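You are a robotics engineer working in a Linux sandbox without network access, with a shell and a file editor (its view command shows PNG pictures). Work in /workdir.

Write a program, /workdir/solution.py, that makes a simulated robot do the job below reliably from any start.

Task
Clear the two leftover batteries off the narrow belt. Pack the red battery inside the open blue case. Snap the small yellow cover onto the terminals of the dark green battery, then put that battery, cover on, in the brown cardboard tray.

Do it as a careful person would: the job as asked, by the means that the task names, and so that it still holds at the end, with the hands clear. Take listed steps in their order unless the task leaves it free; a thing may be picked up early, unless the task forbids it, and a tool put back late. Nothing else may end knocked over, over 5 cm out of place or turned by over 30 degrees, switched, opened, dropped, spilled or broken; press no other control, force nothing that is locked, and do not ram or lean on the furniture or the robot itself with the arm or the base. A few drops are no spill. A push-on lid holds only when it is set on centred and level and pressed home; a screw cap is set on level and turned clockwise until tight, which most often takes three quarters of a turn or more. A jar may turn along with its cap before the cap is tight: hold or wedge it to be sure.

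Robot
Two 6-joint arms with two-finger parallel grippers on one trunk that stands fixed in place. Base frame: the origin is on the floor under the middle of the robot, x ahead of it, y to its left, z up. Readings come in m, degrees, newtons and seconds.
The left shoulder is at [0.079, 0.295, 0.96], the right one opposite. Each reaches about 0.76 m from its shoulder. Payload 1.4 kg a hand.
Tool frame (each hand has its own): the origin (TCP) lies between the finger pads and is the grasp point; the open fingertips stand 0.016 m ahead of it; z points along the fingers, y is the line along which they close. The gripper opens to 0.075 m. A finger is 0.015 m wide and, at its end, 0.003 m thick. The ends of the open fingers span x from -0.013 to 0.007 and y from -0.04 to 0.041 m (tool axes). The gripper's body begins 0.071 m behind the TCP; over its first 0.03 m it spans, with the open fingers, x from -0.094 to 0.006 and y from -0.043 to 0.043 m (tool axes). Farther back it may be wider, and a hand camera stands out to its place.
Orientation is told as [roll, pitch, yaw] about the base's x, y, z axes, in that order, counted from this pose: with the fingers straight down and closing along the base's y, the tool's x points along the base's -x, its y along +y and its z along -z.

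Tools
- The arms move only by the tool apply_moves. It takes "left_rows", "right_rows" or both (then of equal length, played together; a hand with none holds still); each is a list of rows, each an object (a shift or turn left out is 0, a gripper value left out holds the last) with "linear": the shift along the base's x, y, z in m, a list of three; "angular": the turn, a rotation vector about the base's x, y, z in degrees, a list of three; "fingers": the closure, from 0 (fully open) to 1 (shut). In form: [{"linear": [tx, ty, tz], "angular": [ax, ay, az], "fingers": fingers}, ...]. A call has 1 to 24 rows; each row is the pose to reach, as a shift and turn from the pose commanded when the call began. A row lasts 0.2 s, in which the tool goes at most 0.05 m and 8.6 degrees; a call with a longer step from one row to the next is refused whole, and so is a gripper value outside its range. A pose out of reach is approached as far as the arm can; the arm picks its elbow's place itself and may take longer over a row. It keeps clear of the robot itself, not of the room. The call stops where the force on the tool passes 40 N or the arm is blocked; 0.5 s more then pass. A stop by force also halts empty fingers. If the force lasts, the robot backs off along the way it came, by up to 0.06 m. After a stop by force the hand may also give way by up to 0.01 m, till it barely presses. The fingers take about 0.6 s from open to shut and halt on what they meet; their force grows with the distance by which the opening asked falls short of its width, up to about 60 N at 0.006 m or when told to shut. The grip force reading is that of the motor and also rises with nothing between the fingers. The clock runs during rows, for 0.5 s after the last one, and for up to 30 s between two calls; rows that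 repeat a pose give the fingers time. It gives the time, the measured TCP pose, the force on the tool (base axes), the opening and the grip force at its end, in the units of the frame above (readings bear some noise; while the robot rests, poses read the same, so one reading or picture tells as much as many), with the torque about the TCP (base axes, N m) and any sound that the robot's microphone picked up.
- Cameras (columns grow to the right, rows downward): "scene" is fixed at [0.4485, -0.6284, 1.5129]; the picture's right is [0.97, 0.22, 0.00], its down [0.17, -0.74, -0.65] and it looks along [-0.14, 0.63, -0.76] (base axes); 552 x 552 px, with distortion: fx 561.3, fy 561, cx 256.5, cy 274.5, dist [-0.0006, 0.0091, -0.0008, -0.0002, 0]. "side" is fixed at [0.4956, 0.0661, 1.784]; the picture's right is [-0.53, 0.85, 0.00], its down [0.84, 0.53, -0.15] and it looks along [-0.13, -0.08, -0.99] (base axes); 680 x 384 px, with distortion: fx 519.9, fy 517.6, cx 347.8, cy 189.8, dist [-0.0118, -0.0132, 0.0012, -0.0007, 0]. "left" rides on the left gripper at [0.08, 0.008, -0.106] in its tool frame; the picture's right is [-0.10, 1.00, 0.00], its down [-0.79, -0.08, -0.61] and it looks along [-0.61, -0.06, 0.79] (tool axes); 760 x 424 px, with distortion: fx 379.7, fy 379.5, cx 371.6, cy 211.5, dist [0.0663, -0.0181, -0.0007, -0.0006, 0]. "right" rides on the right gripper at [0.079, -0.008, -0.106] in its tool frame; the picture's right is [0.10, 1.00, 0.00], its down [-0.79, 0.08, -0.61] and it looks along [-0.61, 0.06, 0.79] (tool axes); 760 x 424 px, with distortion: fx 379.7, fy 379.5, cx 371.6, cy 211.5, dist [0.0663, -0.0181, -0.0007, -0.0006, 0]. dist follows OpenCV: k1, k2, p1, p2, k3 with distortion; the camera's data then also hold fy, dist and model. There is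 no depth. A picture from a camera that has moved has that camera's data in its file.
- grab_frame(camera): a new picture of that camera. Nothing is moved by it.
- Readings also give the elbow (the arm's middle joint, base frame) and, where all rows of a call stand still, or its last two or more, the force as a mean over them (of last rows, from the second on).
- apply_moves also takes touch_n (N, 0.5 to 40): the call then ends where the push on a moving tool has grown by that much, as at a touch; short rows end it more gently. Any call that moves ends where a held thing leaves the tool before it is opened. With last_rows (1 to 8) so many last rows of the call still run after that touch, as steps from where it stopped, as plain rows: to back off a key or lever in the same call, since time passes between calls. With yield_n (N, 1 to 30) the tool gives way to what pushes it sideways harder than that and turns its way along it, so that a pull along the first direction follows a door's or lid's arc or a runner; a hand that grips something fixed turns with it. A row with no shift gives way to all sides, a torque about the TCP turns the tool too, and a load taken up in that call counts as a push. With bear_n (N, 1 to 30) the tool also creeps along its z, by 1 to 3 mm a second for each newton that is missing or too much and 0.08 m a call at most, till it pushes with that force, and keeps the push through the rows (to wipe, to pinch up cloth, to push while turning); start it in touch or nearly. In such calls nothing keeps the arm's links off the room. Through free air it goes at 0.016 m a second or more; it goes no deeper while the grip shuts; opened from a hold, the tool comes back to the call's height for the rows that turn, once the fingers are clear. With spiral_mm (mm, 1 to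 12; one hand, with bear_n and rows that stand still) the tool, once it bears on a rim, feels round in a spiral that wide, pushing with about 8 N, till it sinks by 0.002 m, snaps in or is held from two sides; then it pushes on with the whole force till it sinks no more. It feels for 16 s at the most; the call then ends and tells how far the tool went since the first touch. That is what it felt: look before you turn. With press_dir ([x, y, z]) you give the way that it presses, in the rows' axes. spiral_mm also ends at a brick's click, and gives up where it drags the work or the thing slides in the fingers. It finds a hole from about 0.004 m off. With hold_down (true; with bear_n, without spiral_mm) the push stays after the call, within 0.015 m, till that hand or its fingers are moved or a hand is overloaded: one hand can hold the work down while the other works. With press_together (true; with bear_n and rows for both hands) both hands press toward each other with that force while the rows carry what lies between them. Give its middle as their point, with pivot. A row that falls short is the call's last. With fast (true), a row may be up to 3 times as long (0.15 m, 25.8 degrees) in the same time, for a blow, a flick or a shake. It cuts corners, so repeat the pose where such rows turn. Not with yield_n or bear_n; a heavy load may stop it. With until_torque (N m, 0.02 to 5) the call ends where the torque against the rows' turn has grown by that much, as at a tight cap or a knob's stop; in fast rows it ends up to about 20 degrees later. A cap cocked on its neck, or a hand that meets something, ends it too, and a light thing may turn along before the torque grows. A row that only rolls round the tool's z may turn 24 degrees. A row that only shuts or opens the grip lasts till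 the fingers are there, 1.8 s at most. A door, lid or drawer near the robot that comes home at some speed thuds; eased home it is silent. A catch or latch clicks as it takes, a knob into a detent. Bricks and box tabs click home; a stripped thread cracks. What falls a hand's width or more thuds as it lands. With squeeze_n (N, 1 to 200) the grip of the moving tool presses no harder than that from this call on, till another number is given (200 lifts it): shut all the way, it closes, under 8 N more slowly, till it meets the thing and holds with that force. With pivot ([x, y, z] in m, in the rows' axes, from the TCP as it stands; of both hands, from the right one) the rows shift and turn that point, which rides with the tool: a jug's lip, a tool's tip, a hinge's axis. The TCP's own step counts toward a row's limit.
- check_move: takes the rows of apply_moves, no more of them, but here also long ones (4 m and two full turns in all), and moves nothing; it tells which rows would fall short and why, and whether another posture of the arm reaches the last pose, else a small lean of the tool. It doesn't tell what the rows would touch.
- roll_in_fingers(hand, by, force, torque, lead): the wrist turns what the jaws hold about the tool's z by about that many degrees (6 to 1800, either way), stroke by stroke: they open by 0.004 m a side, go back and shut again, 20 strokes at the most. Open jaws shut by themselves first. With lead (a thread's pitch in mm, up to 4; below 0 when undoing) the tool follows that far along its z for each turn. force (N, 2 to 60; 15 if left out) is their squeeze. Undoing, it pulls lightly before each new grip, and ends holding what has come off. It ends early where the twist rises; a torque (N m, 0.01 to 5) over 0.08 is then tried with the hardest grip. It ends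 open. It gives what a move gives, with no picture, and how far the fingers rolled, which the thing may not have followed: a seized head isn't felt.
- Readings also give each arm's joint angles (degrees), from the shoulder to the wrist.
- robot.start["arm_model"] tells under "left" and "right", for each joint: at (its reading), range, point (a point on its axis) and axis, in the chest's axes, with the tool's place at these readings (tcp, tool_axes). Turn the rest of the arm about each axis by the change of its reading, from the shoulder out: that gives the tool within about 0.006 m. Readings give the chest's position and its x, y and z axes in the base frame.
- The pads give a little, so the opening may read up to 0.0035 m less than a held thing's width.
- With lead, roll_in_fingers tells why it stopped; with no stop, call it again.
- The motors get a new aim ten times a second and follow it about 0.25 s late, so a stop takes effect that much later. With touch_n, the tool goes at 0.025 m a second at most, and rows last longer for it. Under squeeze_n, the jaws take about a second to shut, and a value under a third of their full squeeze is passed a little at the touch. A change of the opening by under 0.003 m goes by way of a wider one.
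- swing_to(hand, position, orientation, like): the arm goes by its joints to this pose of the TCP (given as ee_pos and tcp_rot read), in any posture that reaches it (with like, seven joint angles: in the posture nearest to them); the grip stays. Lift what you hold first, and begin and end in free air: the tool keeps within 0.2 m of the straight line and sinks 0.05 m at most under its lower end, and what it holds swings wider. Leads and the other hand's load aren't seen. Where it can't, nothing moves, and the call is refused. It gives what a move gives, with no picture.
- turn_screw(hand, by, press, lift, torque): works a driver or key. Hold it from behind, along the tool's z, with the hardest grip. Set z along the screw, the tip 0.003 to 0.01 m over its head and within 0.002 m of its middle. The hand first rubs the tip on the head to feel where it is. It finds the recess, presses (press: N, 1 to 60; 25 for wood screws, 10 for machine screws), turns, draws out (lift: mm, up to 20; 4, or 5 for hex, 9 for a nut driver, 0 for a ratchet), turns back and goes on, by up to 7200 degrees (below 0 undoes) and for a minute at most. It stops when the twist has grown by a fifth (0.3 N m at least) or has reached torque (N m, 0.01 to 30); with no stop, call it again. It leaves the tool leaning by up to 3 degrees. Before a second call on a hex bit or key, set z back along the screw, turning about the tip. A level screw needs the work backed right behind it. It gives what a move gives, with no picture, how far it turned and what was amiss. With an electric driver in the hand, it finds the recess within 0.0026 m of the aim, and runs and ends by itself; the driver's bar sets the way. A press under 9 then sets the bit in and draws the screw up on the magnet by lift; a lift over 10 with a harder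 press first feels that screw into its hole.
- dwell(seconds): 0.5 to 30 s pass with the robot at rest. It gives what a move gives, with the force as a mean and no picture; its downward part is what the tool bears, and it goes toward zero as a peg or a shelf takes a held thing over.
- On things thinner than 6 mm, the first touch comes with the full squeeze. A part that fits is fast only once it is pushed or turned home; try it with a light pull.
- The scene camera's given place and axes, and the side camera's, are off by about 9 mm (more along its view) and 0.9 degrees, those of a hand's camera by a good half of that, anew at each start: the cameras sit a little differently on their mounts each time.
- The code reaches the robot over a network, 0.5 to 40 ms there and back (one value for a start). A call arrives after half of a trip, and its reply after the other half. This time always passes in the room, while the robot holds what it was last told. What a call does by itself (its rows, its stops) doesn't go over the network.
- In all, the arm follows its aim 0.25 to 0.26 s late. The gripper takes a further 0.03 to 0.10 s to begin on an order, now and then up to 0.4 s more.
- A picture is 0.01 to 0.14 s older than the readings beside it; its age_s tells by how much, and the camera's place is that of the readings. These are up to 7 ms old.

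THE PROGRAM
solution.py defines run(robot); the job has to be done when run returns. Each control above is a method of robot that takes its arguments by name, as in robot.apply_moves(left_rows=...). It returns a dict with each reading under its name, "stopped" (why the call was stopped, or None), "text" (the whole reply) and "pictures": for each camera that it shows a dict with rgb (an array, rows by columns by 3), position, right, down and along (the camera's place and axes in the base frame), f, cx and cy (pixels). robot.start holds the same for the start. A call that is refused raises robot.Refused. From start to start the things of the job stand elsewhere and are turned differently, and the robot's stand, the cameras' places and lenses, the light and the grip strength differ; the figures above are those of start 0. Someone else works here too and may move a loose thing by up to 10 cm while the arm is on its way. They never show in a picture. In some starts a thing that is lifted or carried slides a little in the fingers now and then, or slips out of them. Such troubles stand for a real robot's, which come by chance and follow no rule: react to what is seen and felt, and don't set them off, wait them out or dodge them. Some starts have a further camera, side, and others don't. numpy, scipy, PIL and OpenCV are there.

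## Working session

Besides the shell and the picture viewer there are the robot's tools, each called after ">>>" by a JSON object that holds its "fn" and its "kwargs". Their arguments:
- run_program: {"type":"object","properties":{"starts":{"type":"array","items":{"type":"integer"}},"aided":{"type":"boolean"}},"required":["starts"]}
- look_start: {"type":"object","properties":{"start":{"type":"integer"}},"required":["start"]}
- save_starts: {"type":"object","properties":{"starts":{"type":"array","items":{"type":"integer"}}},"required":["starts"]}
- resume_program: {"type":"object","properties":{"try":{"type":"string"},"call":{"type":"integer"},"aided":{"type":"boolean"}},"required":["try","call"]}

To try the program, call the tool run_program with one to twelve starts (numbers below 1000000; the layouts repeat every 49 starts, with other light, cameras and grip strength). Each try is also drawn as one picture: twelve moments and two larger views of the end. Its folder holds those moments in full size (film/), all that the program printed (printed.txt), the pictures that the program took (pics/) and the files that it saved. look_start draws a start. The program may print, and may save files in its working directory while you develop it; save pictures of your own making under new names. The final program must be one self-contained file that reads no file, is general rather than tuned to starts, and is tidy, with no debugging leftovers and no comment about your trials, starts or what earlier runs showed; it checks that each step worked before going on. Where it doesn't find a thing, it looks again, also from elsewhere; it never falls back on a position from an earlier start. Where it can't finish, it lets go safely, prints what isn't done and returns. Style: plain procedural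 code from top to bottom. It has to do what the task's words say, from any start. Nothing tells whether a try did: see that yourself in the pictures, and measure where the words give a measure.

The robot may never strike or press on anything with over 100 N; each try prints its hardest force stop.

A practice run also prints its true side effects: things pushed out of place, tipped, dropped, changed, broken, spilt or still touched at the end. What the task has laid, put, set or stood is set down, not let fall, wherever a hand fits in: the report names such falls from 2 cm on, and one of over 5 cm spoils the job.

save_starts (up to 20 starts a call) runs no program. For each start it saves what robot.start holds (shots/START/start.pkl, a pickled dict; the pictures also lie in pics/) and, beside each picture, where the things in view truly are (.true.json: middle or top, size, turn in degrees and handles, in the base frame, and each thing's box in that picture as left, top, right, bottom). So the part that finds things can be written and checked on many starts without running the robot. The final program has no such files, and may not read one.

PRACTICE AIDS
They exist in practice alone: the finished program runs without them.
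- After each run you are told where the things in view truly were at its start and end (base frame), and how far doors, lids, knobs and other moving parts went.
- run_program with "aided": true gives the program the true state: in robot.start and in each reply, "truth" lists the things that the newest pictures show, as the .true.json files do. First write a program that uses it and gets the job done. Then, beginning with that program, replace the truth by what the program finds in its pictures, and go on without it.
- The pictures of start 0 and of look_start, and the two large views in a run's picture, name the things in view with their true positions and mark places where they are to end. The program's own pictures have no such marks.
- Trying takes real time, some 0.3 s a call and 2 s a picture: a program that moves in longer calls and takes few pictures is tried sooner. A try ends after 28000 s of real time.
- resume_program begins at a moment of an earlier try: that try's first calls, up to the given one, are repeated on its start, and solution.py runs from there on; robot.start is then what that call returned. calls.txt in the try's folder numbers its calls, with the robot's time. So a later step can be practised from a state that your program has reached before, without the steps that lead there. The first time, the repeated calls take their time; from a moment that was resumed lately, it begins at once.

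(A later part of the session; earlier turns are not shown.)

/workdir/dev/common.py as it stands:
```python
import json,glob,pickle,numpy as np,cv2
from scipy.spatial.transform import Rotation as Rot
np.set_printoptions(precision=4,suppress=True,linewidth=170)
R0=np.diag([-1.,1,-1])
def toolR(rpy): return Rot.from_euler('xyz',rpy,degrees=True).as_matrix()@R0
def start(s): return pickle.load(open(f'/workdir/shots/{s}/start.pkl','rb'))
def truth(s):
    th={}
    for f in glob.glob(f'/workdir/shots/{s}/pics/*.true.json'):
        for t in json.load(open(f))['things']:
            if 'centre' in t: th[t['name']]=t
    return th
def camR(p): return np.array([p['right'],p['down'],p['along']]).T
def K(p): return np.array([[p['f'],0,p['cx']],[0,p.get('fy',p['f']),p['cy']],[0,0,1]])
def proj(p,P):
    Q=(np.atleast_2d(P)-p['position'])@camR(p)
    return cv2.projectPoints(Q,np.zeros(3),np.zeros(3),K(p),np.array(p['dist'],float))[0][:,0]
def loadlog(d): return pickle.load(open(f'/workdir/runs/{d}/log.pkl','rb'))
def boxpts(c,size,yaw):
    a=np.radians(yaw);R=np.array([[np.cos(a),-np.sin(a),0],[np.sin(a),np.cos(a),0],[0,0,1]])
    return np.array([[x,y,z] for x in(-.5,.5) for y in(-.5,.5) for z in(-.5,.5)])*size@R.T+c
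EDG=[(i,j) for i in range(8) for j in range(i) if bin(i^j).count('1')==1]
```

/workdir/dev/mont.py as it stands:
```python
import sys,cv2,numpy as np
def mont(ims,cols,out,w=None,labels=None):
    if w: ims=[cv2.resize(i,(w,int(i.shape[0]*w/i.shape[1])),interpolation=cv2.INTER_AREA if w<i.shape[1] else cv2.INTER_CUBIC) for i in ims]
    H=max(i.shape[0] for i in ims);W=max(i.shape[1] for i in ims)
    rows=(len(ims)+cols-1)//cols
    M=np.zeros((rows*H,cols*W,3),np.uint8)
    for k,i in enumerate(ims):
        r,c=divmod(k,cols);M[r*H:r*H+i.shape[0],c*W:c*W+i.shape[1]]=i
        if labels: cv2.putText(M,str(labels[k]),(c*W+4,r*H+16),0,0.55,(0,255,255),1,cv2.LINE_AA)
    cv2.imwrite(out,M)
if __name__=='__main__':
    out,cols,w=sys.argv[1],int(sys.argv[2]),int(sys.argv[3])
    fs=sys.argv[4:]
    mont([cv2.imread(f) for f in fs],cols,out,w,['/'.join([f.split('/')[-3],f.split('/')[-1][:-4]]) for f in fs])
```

```bash
cd /workdir; python3 dev/mont.py dev/m.png 2 700 start0/pics/000_scene.png start0/pics/000_side.png start0/pics/000_left.png start0/pics/000_right.png; cat solution.py | sed -n 30,60p; cd dev; python3 -c "
from common import *
for s in range(40):
    t=truth(s)
    print(s,' | '.join('%s %s %s'%(k[:5],t[k]['centre'],t[k].get('yaw')) for k in ('block battery','used battery','terminal cover','battery case','shipping tray','tape measure') if k in t))
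print(start(0)['arm_model'])
"
```

```text
    LOG.append(('pic',c,dict(r['pictures'][c]),{k:v for k,v in S['r'].items() if k not in('pictures','truth')},r.get('truth')))
    return r
def done(): pickle.dump(LOG,open('log.pkl','wb'))
def run(robot):
    init(robot)
    go('left',[.3,.36,.98],[0,0,0],quiet=True)
    P=np.array([.44,-.07,.82]);A=[0,0,30]
    go('right',P,A,hold=2)
    for f in(0,.3,.6,.85,1):
        go('right',P,A,f=f,hold=3);pic('right')
    go('right',P,A,f=.7,hold=3)
    for d in([0,0,-.01],[0,0,-.002],[0,0,-.002],[0,0,.002],[0,0,.002],[0,0,.002],[0,0,.002],[0,0,.002],[0,0,.002],[0,0,.002],[0,0,-.002],[0,0,-.002],[0,0,-.002],[0,0,-.002],[0,0,-.002],[0,0,0],[0,0,0])+([-.0005,.0008,0],)*7+([.0005,-.0008,0],)*7+([.0008,.0005,0],)*6+([-.0008,-.0005,0],)*6:
        P=P+d;go('right',P,A,quiet=True)
    for i in range(6): r=robot.dwell(seconds=.5);print(r['right_ee_pos'],r['right_ft_force'])
    go('right',[.42,-.03,.80],[0,0,0],hold=2)
    for p,rpy in(([.42,.2,.92],[0,0,-90]),([.42,.13,.85],[0,-35,-90]),([.42,.09,.84],[0,-45,-90]),([.42,.2,.92],[0,0,-60])):
        r=go('left',p,rpy,hold=2);pic('left')
    go('right',[.42,-.05,.9],[0,0,0])
    go('right',[.3,-.3,.95],[0,0,0])
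    P=np.array([.44,.1,.84]);A=[0,0,-50]
    go('left',P,A,hold=2)
    for f in(0,.3,.6,.85,1):
        go('left',P,A,f=f,hold=3);pic('left')
    done()
0 block [0.483, 0.078, 0.744] 78.0 | used  [0.432, 0.109, 0.759] 100.0 | termi [0.42, -0.05, 0.741] -90.0 | batte [0.448, 0.31, 0.748] 75.0 | shipp [0.47, -0.254, 0.77] -89.0 | tape  [0.65, -0.04, 0.768] -90.0
1 block [0.459, 0.109, 0.744] -84.0 | used  [0.463, 0.026, 0.759] -53.0 | termi [0.47, -0.1, 0.741] -90.0 | batte [0.479, 0.252, 0.748] -80.0 | shipp [0.512, -0.223, 0.771] 0.0
2 block [0.463, 0.248, 0.744] 139.0 | used  [0.556, 0.117, 0.759] -164.0 | termi [0.47, -0.05, 0.741] -90.0 | batte [0.486, 0.353, 0.748] -169.0 | shipp [0.505, -0.204, 0.771] 111.0
3 block [0.54, 0.063, 0.744] -82.0 | used  [0.61, 0.006, 0.759] -132.0 | termi [0.52, -0.1, 0.741] -90.0 | batte [0.589, 0.183, 0.748] 66.0 | shipp [0.546, -0.372, 0.771] 5.0
4 block [0.458, 0.106, 0.744] 128.0 | used  [0.451, 0.038, 0.759] -58.0 | termi [0.42, -0.1, 0.741] -90.0 | batte [0.485, 0.248, 0.748] -115.0 | shipp [0.449, -0.36, 0.77] -89.0 | tape  [0.65, 0.155, 0.768] -90.0
5 block [0.523, 0.174, 0.744] -133.0 | used  [0.578, 0.089, 0.759] -91.0 | termi [0.47, -0.05, 0.741] -90.0 | batte [0.51, 0.321, 0.748] 57.0 | shipp [0.497, -0.229, 0.771] -105.0
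6 block [0.544, 0.048, 0.744] -88.0 | used  [0.524, 0.107, 0.759] 172.0 | termi [0.47, -0.1, 0.741] -90.0 | batte [0.552, 0.323, 0.748] 116.0 | shipp [0.501, -0.309, 0.771] 114.0 | tape  [0.624, 0.1, 0.768] -90.0
7 block [0.53, 0.015, 0.744] 35.0 | used  [0.579, -0.042, 0.759] 36.0 | termi [0.52, -0.15, 0.741] -90.0 | shipp [0.543, -0.29, 0.771] -101.0
8 block [0.61, 0.025, 0.744] -177.0 | used  [0.578, 0.098, 0.759] -29.0 | termi [0.52, -0.1, 0.741] -90.0 | batte [0.562, 0.266, 0.748] -139.0 | shipp [0.58, -0.396, 0.77] -96.0
9 block [0.539, 0.164, 0.744] -38.0 | used  [0.454, 0.118, 0.759] 103.0 | termi [0.47, -0.05, 0.741] -90.0 | batte [0.527, 0.281, 0.748] -37.0 | shipp [0.509, -0.203, 0.771] 69.0
10 block [0.563, 0.017, 0.744] 42.0 | used  [0.596, -0.153, 0.759] -59.0 | termi [0.52, -0.15, 0.741] -90.0 | batte [0.585, 0.279, 0.748] 20.0 | shipp [0.529, -0.434, 0.771] -89.0
11 block [0.534, 0.175, 0.744] 97.0 | used  [0.577, -0.105, 0.759] -4.0 | termi [0.52, -0.1, 0.741] -90.0 | batte [0.53, 0.314, 0.748] -115.0 | shipp [0.542, -0.249, 0.771] -2.0
12 block [0.455, 0.011, 0.744] 85.0 | used  [0.517, -0.021, 0.759] 159.0 | termi [0.47, -0.1, 0.741] -90.0 | batte [0.504, 0.301, 0.748] 42.0 | shipp [0.503, -0.262, 0.771] 0.0
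13 block [0.552, 0.094, 0.744] 80.0 | used  [0.587, 0.026, 0.759] 169.0 | termi [0.52, -0.1, 0.741] -90.0 | batte [0.529, 0.286, 0.749] 141.0 | shipp [0.556, -0.324, 0.771] -59.0
14 block [0.494, 0.052, 0.744] 25.0 | used  [0.452, -0.055, 0.759] 2.0 | termi [0.47, -0.1, 0.741] -90.0 | batte [0.5, 0.262, 0.748] 34.0 | shipp [0.495, -0.336, 0.771] -106.0
15 block [0.513, 0.087, 0.744] -153.0 | used  [0.479, 0.16, 0.76] 81.0 | termi [0.52, -0.05, 0.741] -90.0 | batte [0.563, 0.351, 0.748] -56.0 | shipp [0.566, -0.311, 0.771] 169.0
16 block [0.45, -0.006, 0.744] -138.0 | used  [0.519, -0.028, 0.759] -134.0 | termi [0.42, -0.15, 0.741] -90.0 | batte [0.426, 0.221, 0.749] -130.0 | shipp [0.449, -0.417, 0.771] -84.0
17 block [0.613, 0.078, 0.744] 87.0 | used  [0.523, 0.04, 0.759] -138.0 | termi [0.52, -0.05, 0.741] -90.0 | batte [0.555, 0.287, 0.748] -63.0 | shipp [0.556, -0.244, 0.771] 168.0
18 block [0.518, 0.058, 0.744] 135.0 | used  [0.387, 0.096, 0.759] 158.0 | termi [0.42, -0.05, 0.741] -90.0 | batte [0.494, 0.304, 0.748] 167.0 | shipp [0.453, -0.33, 0.771] 62.0
19 block [0.532, 0.109, 0.744] -48.0 | used  [0.504, 0.015, 0.759] -58.0 | termi [0.47, -0.05, 0.741] -90.0 | batte [0.507, 0.296, 0.748] 163.0 | shipp [0.501, -0.271, 0.771] 6.0
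20 block [0.563, 0.132, 0.744] 34.0 | used  [0.564, 0.033, 0.759] -17.0 | termi [0.47, -0.05, 0.741] -90.0 | batte [0.519, 0.375, 0.748] -162.0 | shipp [0.505, -0.306, 0.771] -8.0
21 block [0.481, 0.098, 0.744] -75.0 | used  [0.471, -0.093, 0.759] -77.0 | termi [0.42, -0.1, 0.741] -90.0 | batte [0.462, 0.334, 0.748] -5.0 | shipp [0.464, -0.371, 0.771] 114.0 | tape  [0.65, 0.281, 0.768] -90.0
22 block [0.418, 0.189, 0.744] 69.0 | used  [0.447, 0.056, 0.759] -56.0 | termi [0.42, -0.05, 0.741] -90.0 | batte [0.438, 0.357, 0.749] 27.0 | shipp [0.462, -0.228, 0.77] -91.0
23 block [0.449, 0.221, 0.744] 164.0 | used  [0.399, 0.05, 0.759] 44.0 | termi [0.42, -0.1, 0.741] -90.0 | batte [0.443, 0.323, 0.748] -161.0 | shipp [0.456, -0.314, 0.77] -86.0 | tape  [0.65, 0.184, 0.768] -90.0
24 block [0.46, 0.071, 0.744] -62.0 | used  [0.509, -0.004, 0.759] 137.0 | termi [0.47, -0.1, 0.741] -90.0 | batte [0.46, 0.249, 0.749] -68.0 | shipp [0.53, -0.327, 0.77] -87.0
25 block [0.571, 0.167, 0.744] -56.0 | used  [0.502, -0.092, 0.759] -80.0 | termi [0.52, -0.05, 0.741] -90.0 | batte [0.552, 0.349, 0.748] 171.0 | shipp [0.543, -0.297, 0.771] -80.0
26 block [0.531, -0.025, 0.744] -12.0 | used  [0.435, -0.032, 0.759] 46.0 | termi [0.47, -0.15, 0.741] -90.0 | batte [0.502, 0.207, 0.748] -101.0 | shipp [0.533, -0.336, 0.77] 85.0
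27 block [0.442, 0.135, 0.744] 95.0 | used  [0.554, -0.118, 0.759] 143.0 | termi [0.47, -0.15, 0.741] -90.0 | batte [0.459, 0.239, 0.748] 89.0 | shipp [0.507, -0.354, 0.771] -159.0 | tape  [0.7, -0.149, 0.768] -90.0
28 block [0.593, 0.119, 0.744] -137.0 | used  [0.485, -0.018, 0.759] 65.0 | termi [0.52, -0.15, 0.741] -90.0 | batte [0.524, 0.277, 0.749] 149.0
29 block [0.541, 0.229, 0.744] 150.0 | used  [0.536, -0.042, 0.759] 123.0 | termi [0.47, -0.05, 0.741] -90.0 | batte [0.533, 0.338, 0.748] 143.0 | shipp [0.514, -0.326, 0.771] 64.0
30 block [0.505, 0.16, 0.744] 8.0 | used  [0.525, -0.029, 0.759] -78.0 | termi [0.52, -0.15, 0.741] -90.0 | shipp [0.575, -0.304, 0.77] 179.0
31 block [0.52, 0.006, 0.744] -146.0 | used  [0.436, 0.107, 0.759] 174.0 | termi [0.47, -0.1, 0.741] -90.0 | batte [0.518, 0.28, 0.748] -134.0 | shipp [0.503, -0.231, 0.771] 0.0
32 block [0.459, 0.051, 0.744] -149.0 | used  [0.422, 0.146, 0.759] 100.0 | termi [0.42, -0.05, 0.741] -90.0 | batte [0.496, 0.358, 0.748] -165.0 | shipp [0.447, -0.222, 0.771] 99.0 | tape  [0.566, 0.15, 0.768] -90.0
33 block [0.478, 0.031, 0.744] 129.0 | used  [0.522, -0.059, 0.759] -87.0 | termi [0.47, -0.15, 0.741] -90.0 | batte [0.494, 0.276, 0.748] -4.0 | shipp [0.525, -0.399, 0.77] 86.0
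34 block [0.431, 0.112, 0.744] 4.0 | used  [0.513, -0.035, 0.759] -173.0 | termi [0.47, -0.05, 0.741] -90.0 | batte [0.488, 0.378, 0.749] -157.0 | shipp [0.498, -0.341, 0.771] -178.0
35 block [0.594, 0.113, 0.744] -120.0 | used  [0.527, 0.024, 0.759] -43.0 | termi [0.52, -0.1, 0.741] -90.0 | batte [0.546, 0.237, 0.748] 67.0 | shipp [0.544, -0.272, 0.771] -89.0
36 block [0.489, 0.166, 0.744] -77.0 | used  [0.606, -0.014, 0.759] 168.0 | termi [0.52, -0.1, 0.741] -90.0 | batte [0.531, 0.269, 0.748] 114.0 | shipp [0.55, -0.242, 0.771] 93.0
37 block [0.559, 0.142, 0.744] 72.0 | used  [0.561, -0.011, 0.759] 129.0 | termi [0.52, -0.1, 0.741] -90.0 | shipp [0.563, -0.234, 0.771] 3.0
38 block [0.435, 0.055, 0.744] 68.0 | used  [0.432, 0.111, 0.759] -35.0 | termi [0.42, -0.1, 0.741] -90.0 | batte [0.492, 0.283, 0.748] -19.0 | shipp [0.454, -0.298, 0.771] -162.0 | tape  [0.65, 0.21, 0.768] -90.0
39 block [0.439, 0.158, 0.744] -100.0 | used  [0.549, 0.027, 0.759] -53.0 | termi [0.47, -0.1, 0.741] -90.0 | batte [0.556, 0.328, 0.748] -98.0 | shipp [0.51, -0.272, 0.771] -164.0
{'left': {'at': [15.1, 11.97, 0.0, 87.55, 80.36, 89.72, 15.08], 'range': [[-148.0, 173.0], [-88.0, 118.0], [0.0, 0.0], [2.0, 175.0], [-88.0, 88.0], [2.0, 178.0], [-118.0, 118.0]], 'point': [[0.06, 0.3, -0.0409], [0.0793, 0.2948, 0.0], [0.0793, 0.2948, 0.0], [0.1322, 0.2805, 0.2583], [0.375, 0.215, 0.2769], [0.4133, 0.2047, 0.203], [0.3752, 0.2148, 0.1676]], 'axis': [[0.0, 0.0, -1.0], [0.2605, 0.9655, 0.0], [0.0, 0.0, 0.0], [0.2605, 0.9655, 0.0], [0.2605, 0.9655, 0.0], [0.9655, -0.2605, 0.0021], [-0.0007, 0.0052, 1.0]], 'slides': [False, False, False, False, False, False, False], 'tcp': [0.3313, 0.2141, 0.0366], 'tool_axes': [[-1.0, 0.0002, -0.0007], [0.0003, 1.0, -0.0052], [0.0007, -0.0052, -1.0]]}, 'right': {'at':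 [30.41, 14.48, 0.0, 84.58, 81.02, 89.65, 30.14], 'range': [[-148.0, 173.0], [-88.0, 118.0], [0.0, 0.0], [2.0, 175.0], [-88.0, 88.0], [2.0, 178.0], [-118.0, 118.0]], 'point': [[0.06, -0.3, -0.0409], [0.0772, -0.2899, 0.0], [0.0772, -0.2899, 0.0], [0.1342, -0.2564, 0.2556], [0.351, -0.1292, 0.2763], [0.385, -0.1093, 0.2022], [0.3507, -0.1291, 0.167]], 'axis': [[0.0, 0.0, 1.0], [-0.5062, 0.8624, 0.0], [0.0, 0.0, 0.0], [-0.5062, 0.8624, 0.0], [-0.5062, 0.8624, 0.0], [-0.8624, -0.5062, 0.0015], [-0.0044, 0.0045, -1.0]], 'slides': [False, False, False, False, False, False, False], 'tcp': [0.3062, -0.1287, 0.0362], 'tool_axes': [[-1.0, -0.0047, 0.0043], [-0.0047, 1.0, 0.0045], [-0.0044, 0.0045, -1.0]]}}
```

View /workdir/dev/m.png

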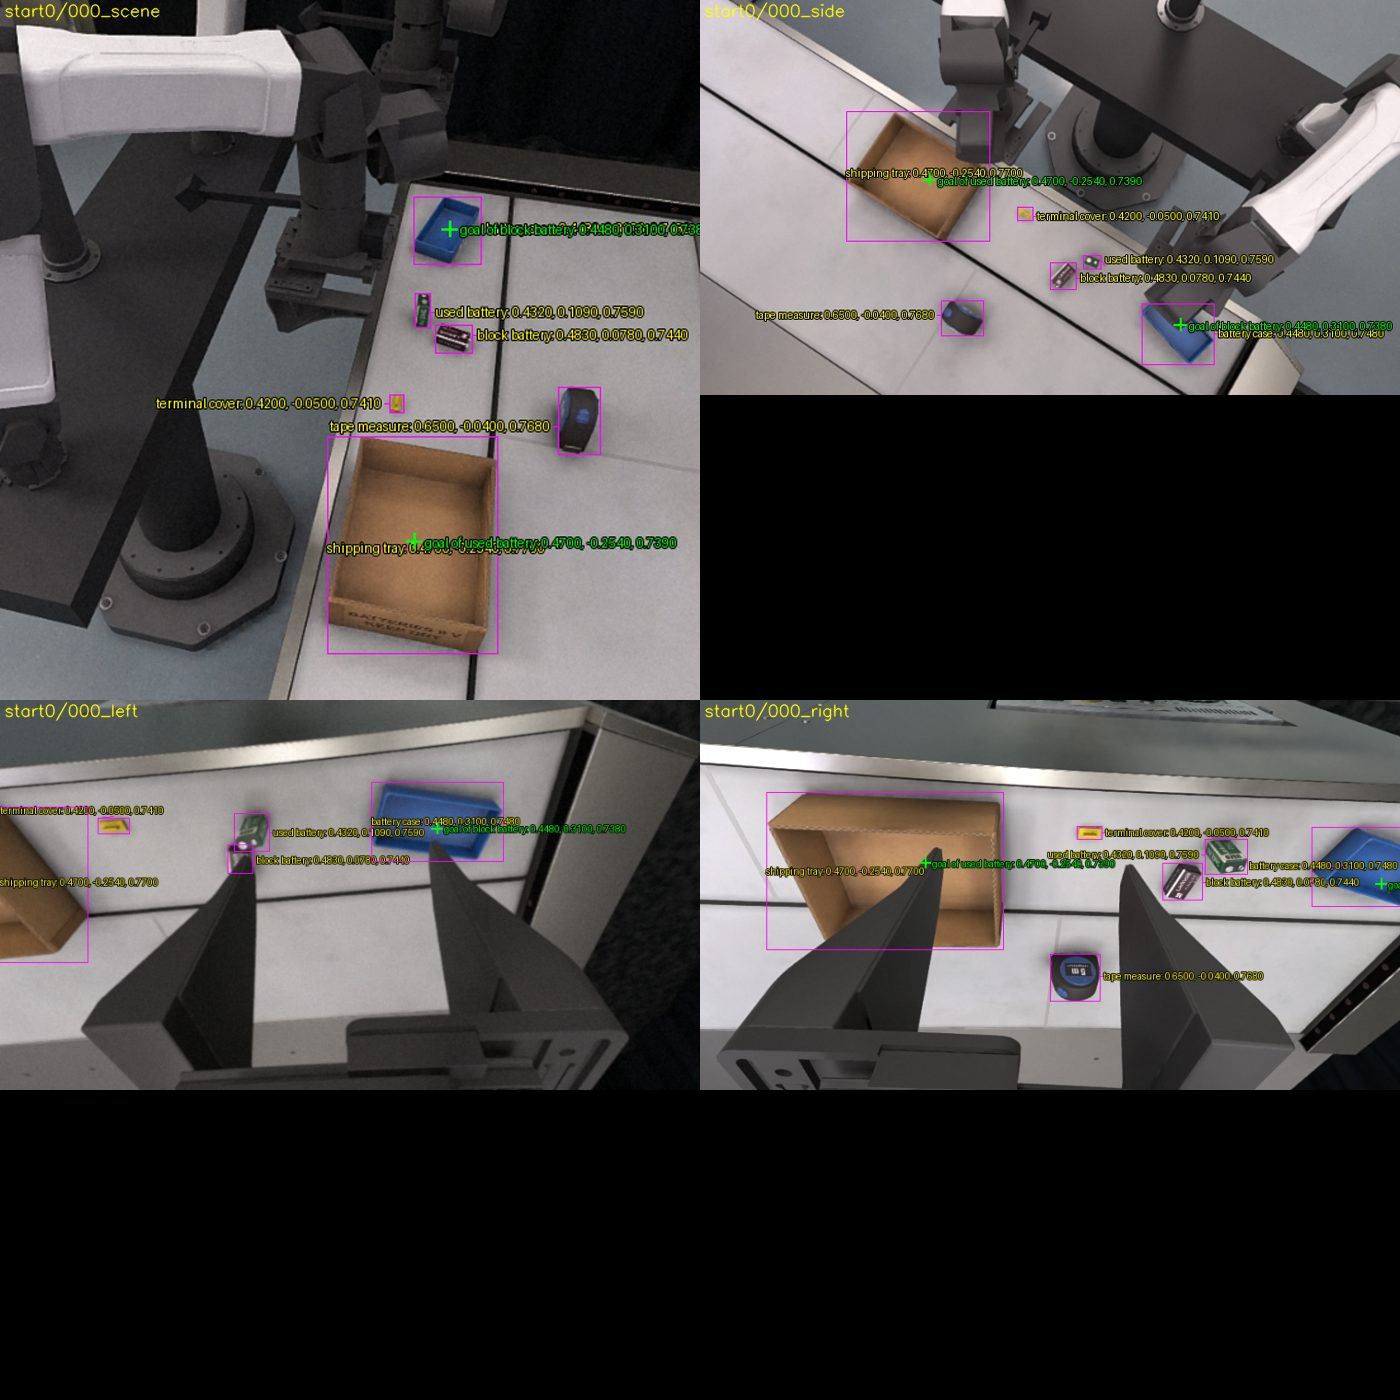

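```bash
cd /workdir; ls runs/006_start0 runs/006_start0/film runs/005_start22/film runs/003_start0/pics | head -80; cd dev; python3 -c "
from common import *
for s in range(0,40,3):
    st=start(s);print(s,st['chest position'],st['chest axes'][0],st['left_ee_pos'],st['right_ee_pos'],st['pictures']['scene']['position'])
"
```

```text
runs/003_start0/pics:
000_left.json
000_left.png
000_right.json
000_right.png
000_scene.json
000_scene.png
000_side.json
000_side.png
002_right.json
002_right.png
006_right.json
006_right.png
009_right.json
009_right.png
011_right.json
011_right.png
014_right.json
014_right.png
017_right.json
017_right.png
019_right.json
019_right.png
024_left.json
024_left.png
026_left.json
026_left.png
028_left.json
028_left.png
031_left.json
031_left.png
032_scene.json
032_scene.png
033_side.json
033_side.png

runs/005_start22/film:
00_0s.png
01_5s.png
02_17s.png
03_22s.png
04_27s.png
05_38s.png
06_43s.png
07_53s.png
08_59s.png
09_65s.png
10_77s.png
11_78s.png

runs/006_start0:
calls.txt
film
film.png
log.pkl
pics
printed.txt
solution.py

runs/006_start0/film:
00_0s.png
01_6s.png
02_17s.png
03_22s.png
04_27s.png
05_32s.png
06_42s.png
07_47s.png
08_55s.png
09_61s.png
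10_73s.png
11_74s.png
0 [-0.0001, 0.0001, 0.9603] [1.0, -0.0002, 0.0] [0.3313, 0.2141, 0.9966] [0.3061, -0.1286, 0.9962] [ 0.4485 -0.6284  1.5129]
3 [-0.0001, 0.0002, 0.9599] [1.0, -0.0002, 0.0] [0.3097, 0.1234, 0.9956] [0.2857, -0.1731, 0.9962] [1.0985 0.2845 1.3653]
6 [-0.0, 0.0001, 0.96] [1.0, -0.0002, 0.0] [0.2951, 0.1529, 0.9964] [0.2994, -0.1429, 0.9959] [ 1.1727 -0.2272  1.3927]
9 [-0.0001, -0.0002, 0.9601] [1.0, 0.0, 0.0] [0.2416, 0.4868, 0.9956] [0.3129, -0.1126, 0.9966] [ 1.064  -0.1537  1.5139]
12 [-0.0, 0.0002, 0.96] [1.0, -0.0002, 0.0] [0.298, 0.1477, 0.9966] [0.2958, -0.1521, 1.0222] [ 1.2127 -0.4424  1.713 ]
15 [-0.0001, -0.0001, 0.9602] [1.0, 0.0, 0.0] [0.3054, 0.1325, 0.997] [0.3105, -0.1148, 0.9966] [0.4427 0.6954 1.5475]
18 [-0.0001, -0.0001, 0.9599] [1.0, -0.0002, 0.0] [0.3056, 0.1337, 0.997] [0.2624, -0.0789, 0.9966] [ 1.0876 -0.0464  1.4644]
21 [0.0001, 0.0001, 0.9601] [1.0, -0.0002, 0.0] [0.3019, 0.144, 0.9966] [0.3118, -0.1223, 0.9969] [0.9269 0.3423 1.5636]
24 [0.0, -0.0, 0.96] [1.0, -0.0002, 0.0] [0.2685, 0.4517, 0.9945] [0.2884, -0.1675, 0.996] [ 1.0831 -0.3058  1.4992]
27 [0.0, 0.0002, 0.9599] [1.0, -0.0002, 0.0] [0.2791, 0.4362, 0.994] [0.3251, -0.2237, 0.9963] [0.7642 0.4748 1.6589]
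30 [0.0002, 0.0, 0.96] [1.0, -0.0002, 0.0] [0.2702, 0.4576, 0.9952] [0.2878, -0.168, 0.9964] [0.4463 0.6015 1.6493]
33 [0.0001, 0.0, 0.9598] [1.0, -0.0002, 0.0] [0.2796, 0.4364, 0.9934] [0.2916, -0.1628, 0.9964] [ 1.2576 -0.0631  1.3997]
36 [0.0002, 0.0001, 0.96] [1.0, -0.0002, 0.0] [0.2578, 0.4653, 1.0313] [0.2571, -0.0947, 1.021] [ 1.4304 -0.2243  1.655 ]
39 [-0.0, -0.0, 0.96] [1.0, 0.0, 0.0] [0.3078, 0.1267, 0.9966] [0.3123, -0.1158, 0.9967] [0.8381 0.3452 1.6402]
```

```bash
cd /workdir; python3 dev/mont.py dev/m.png 2 700 runs/005_start22/film/0[148]*.png runs/005_start22/film/09*.png; python3 -c "
import cv2;print(cv2.imread('/workdir/runs/005_start22/film/01_5s.png').shape)"; cat runs/005_start22/calls.txt | head -5
```

```text
(400, 640, 3)
1 1.6 s apply_moves
2 3.9 s apply_moves
3 5.3 s apply_moves
4 5.3 s grab_frame
5 6.8 s apply_moves
```

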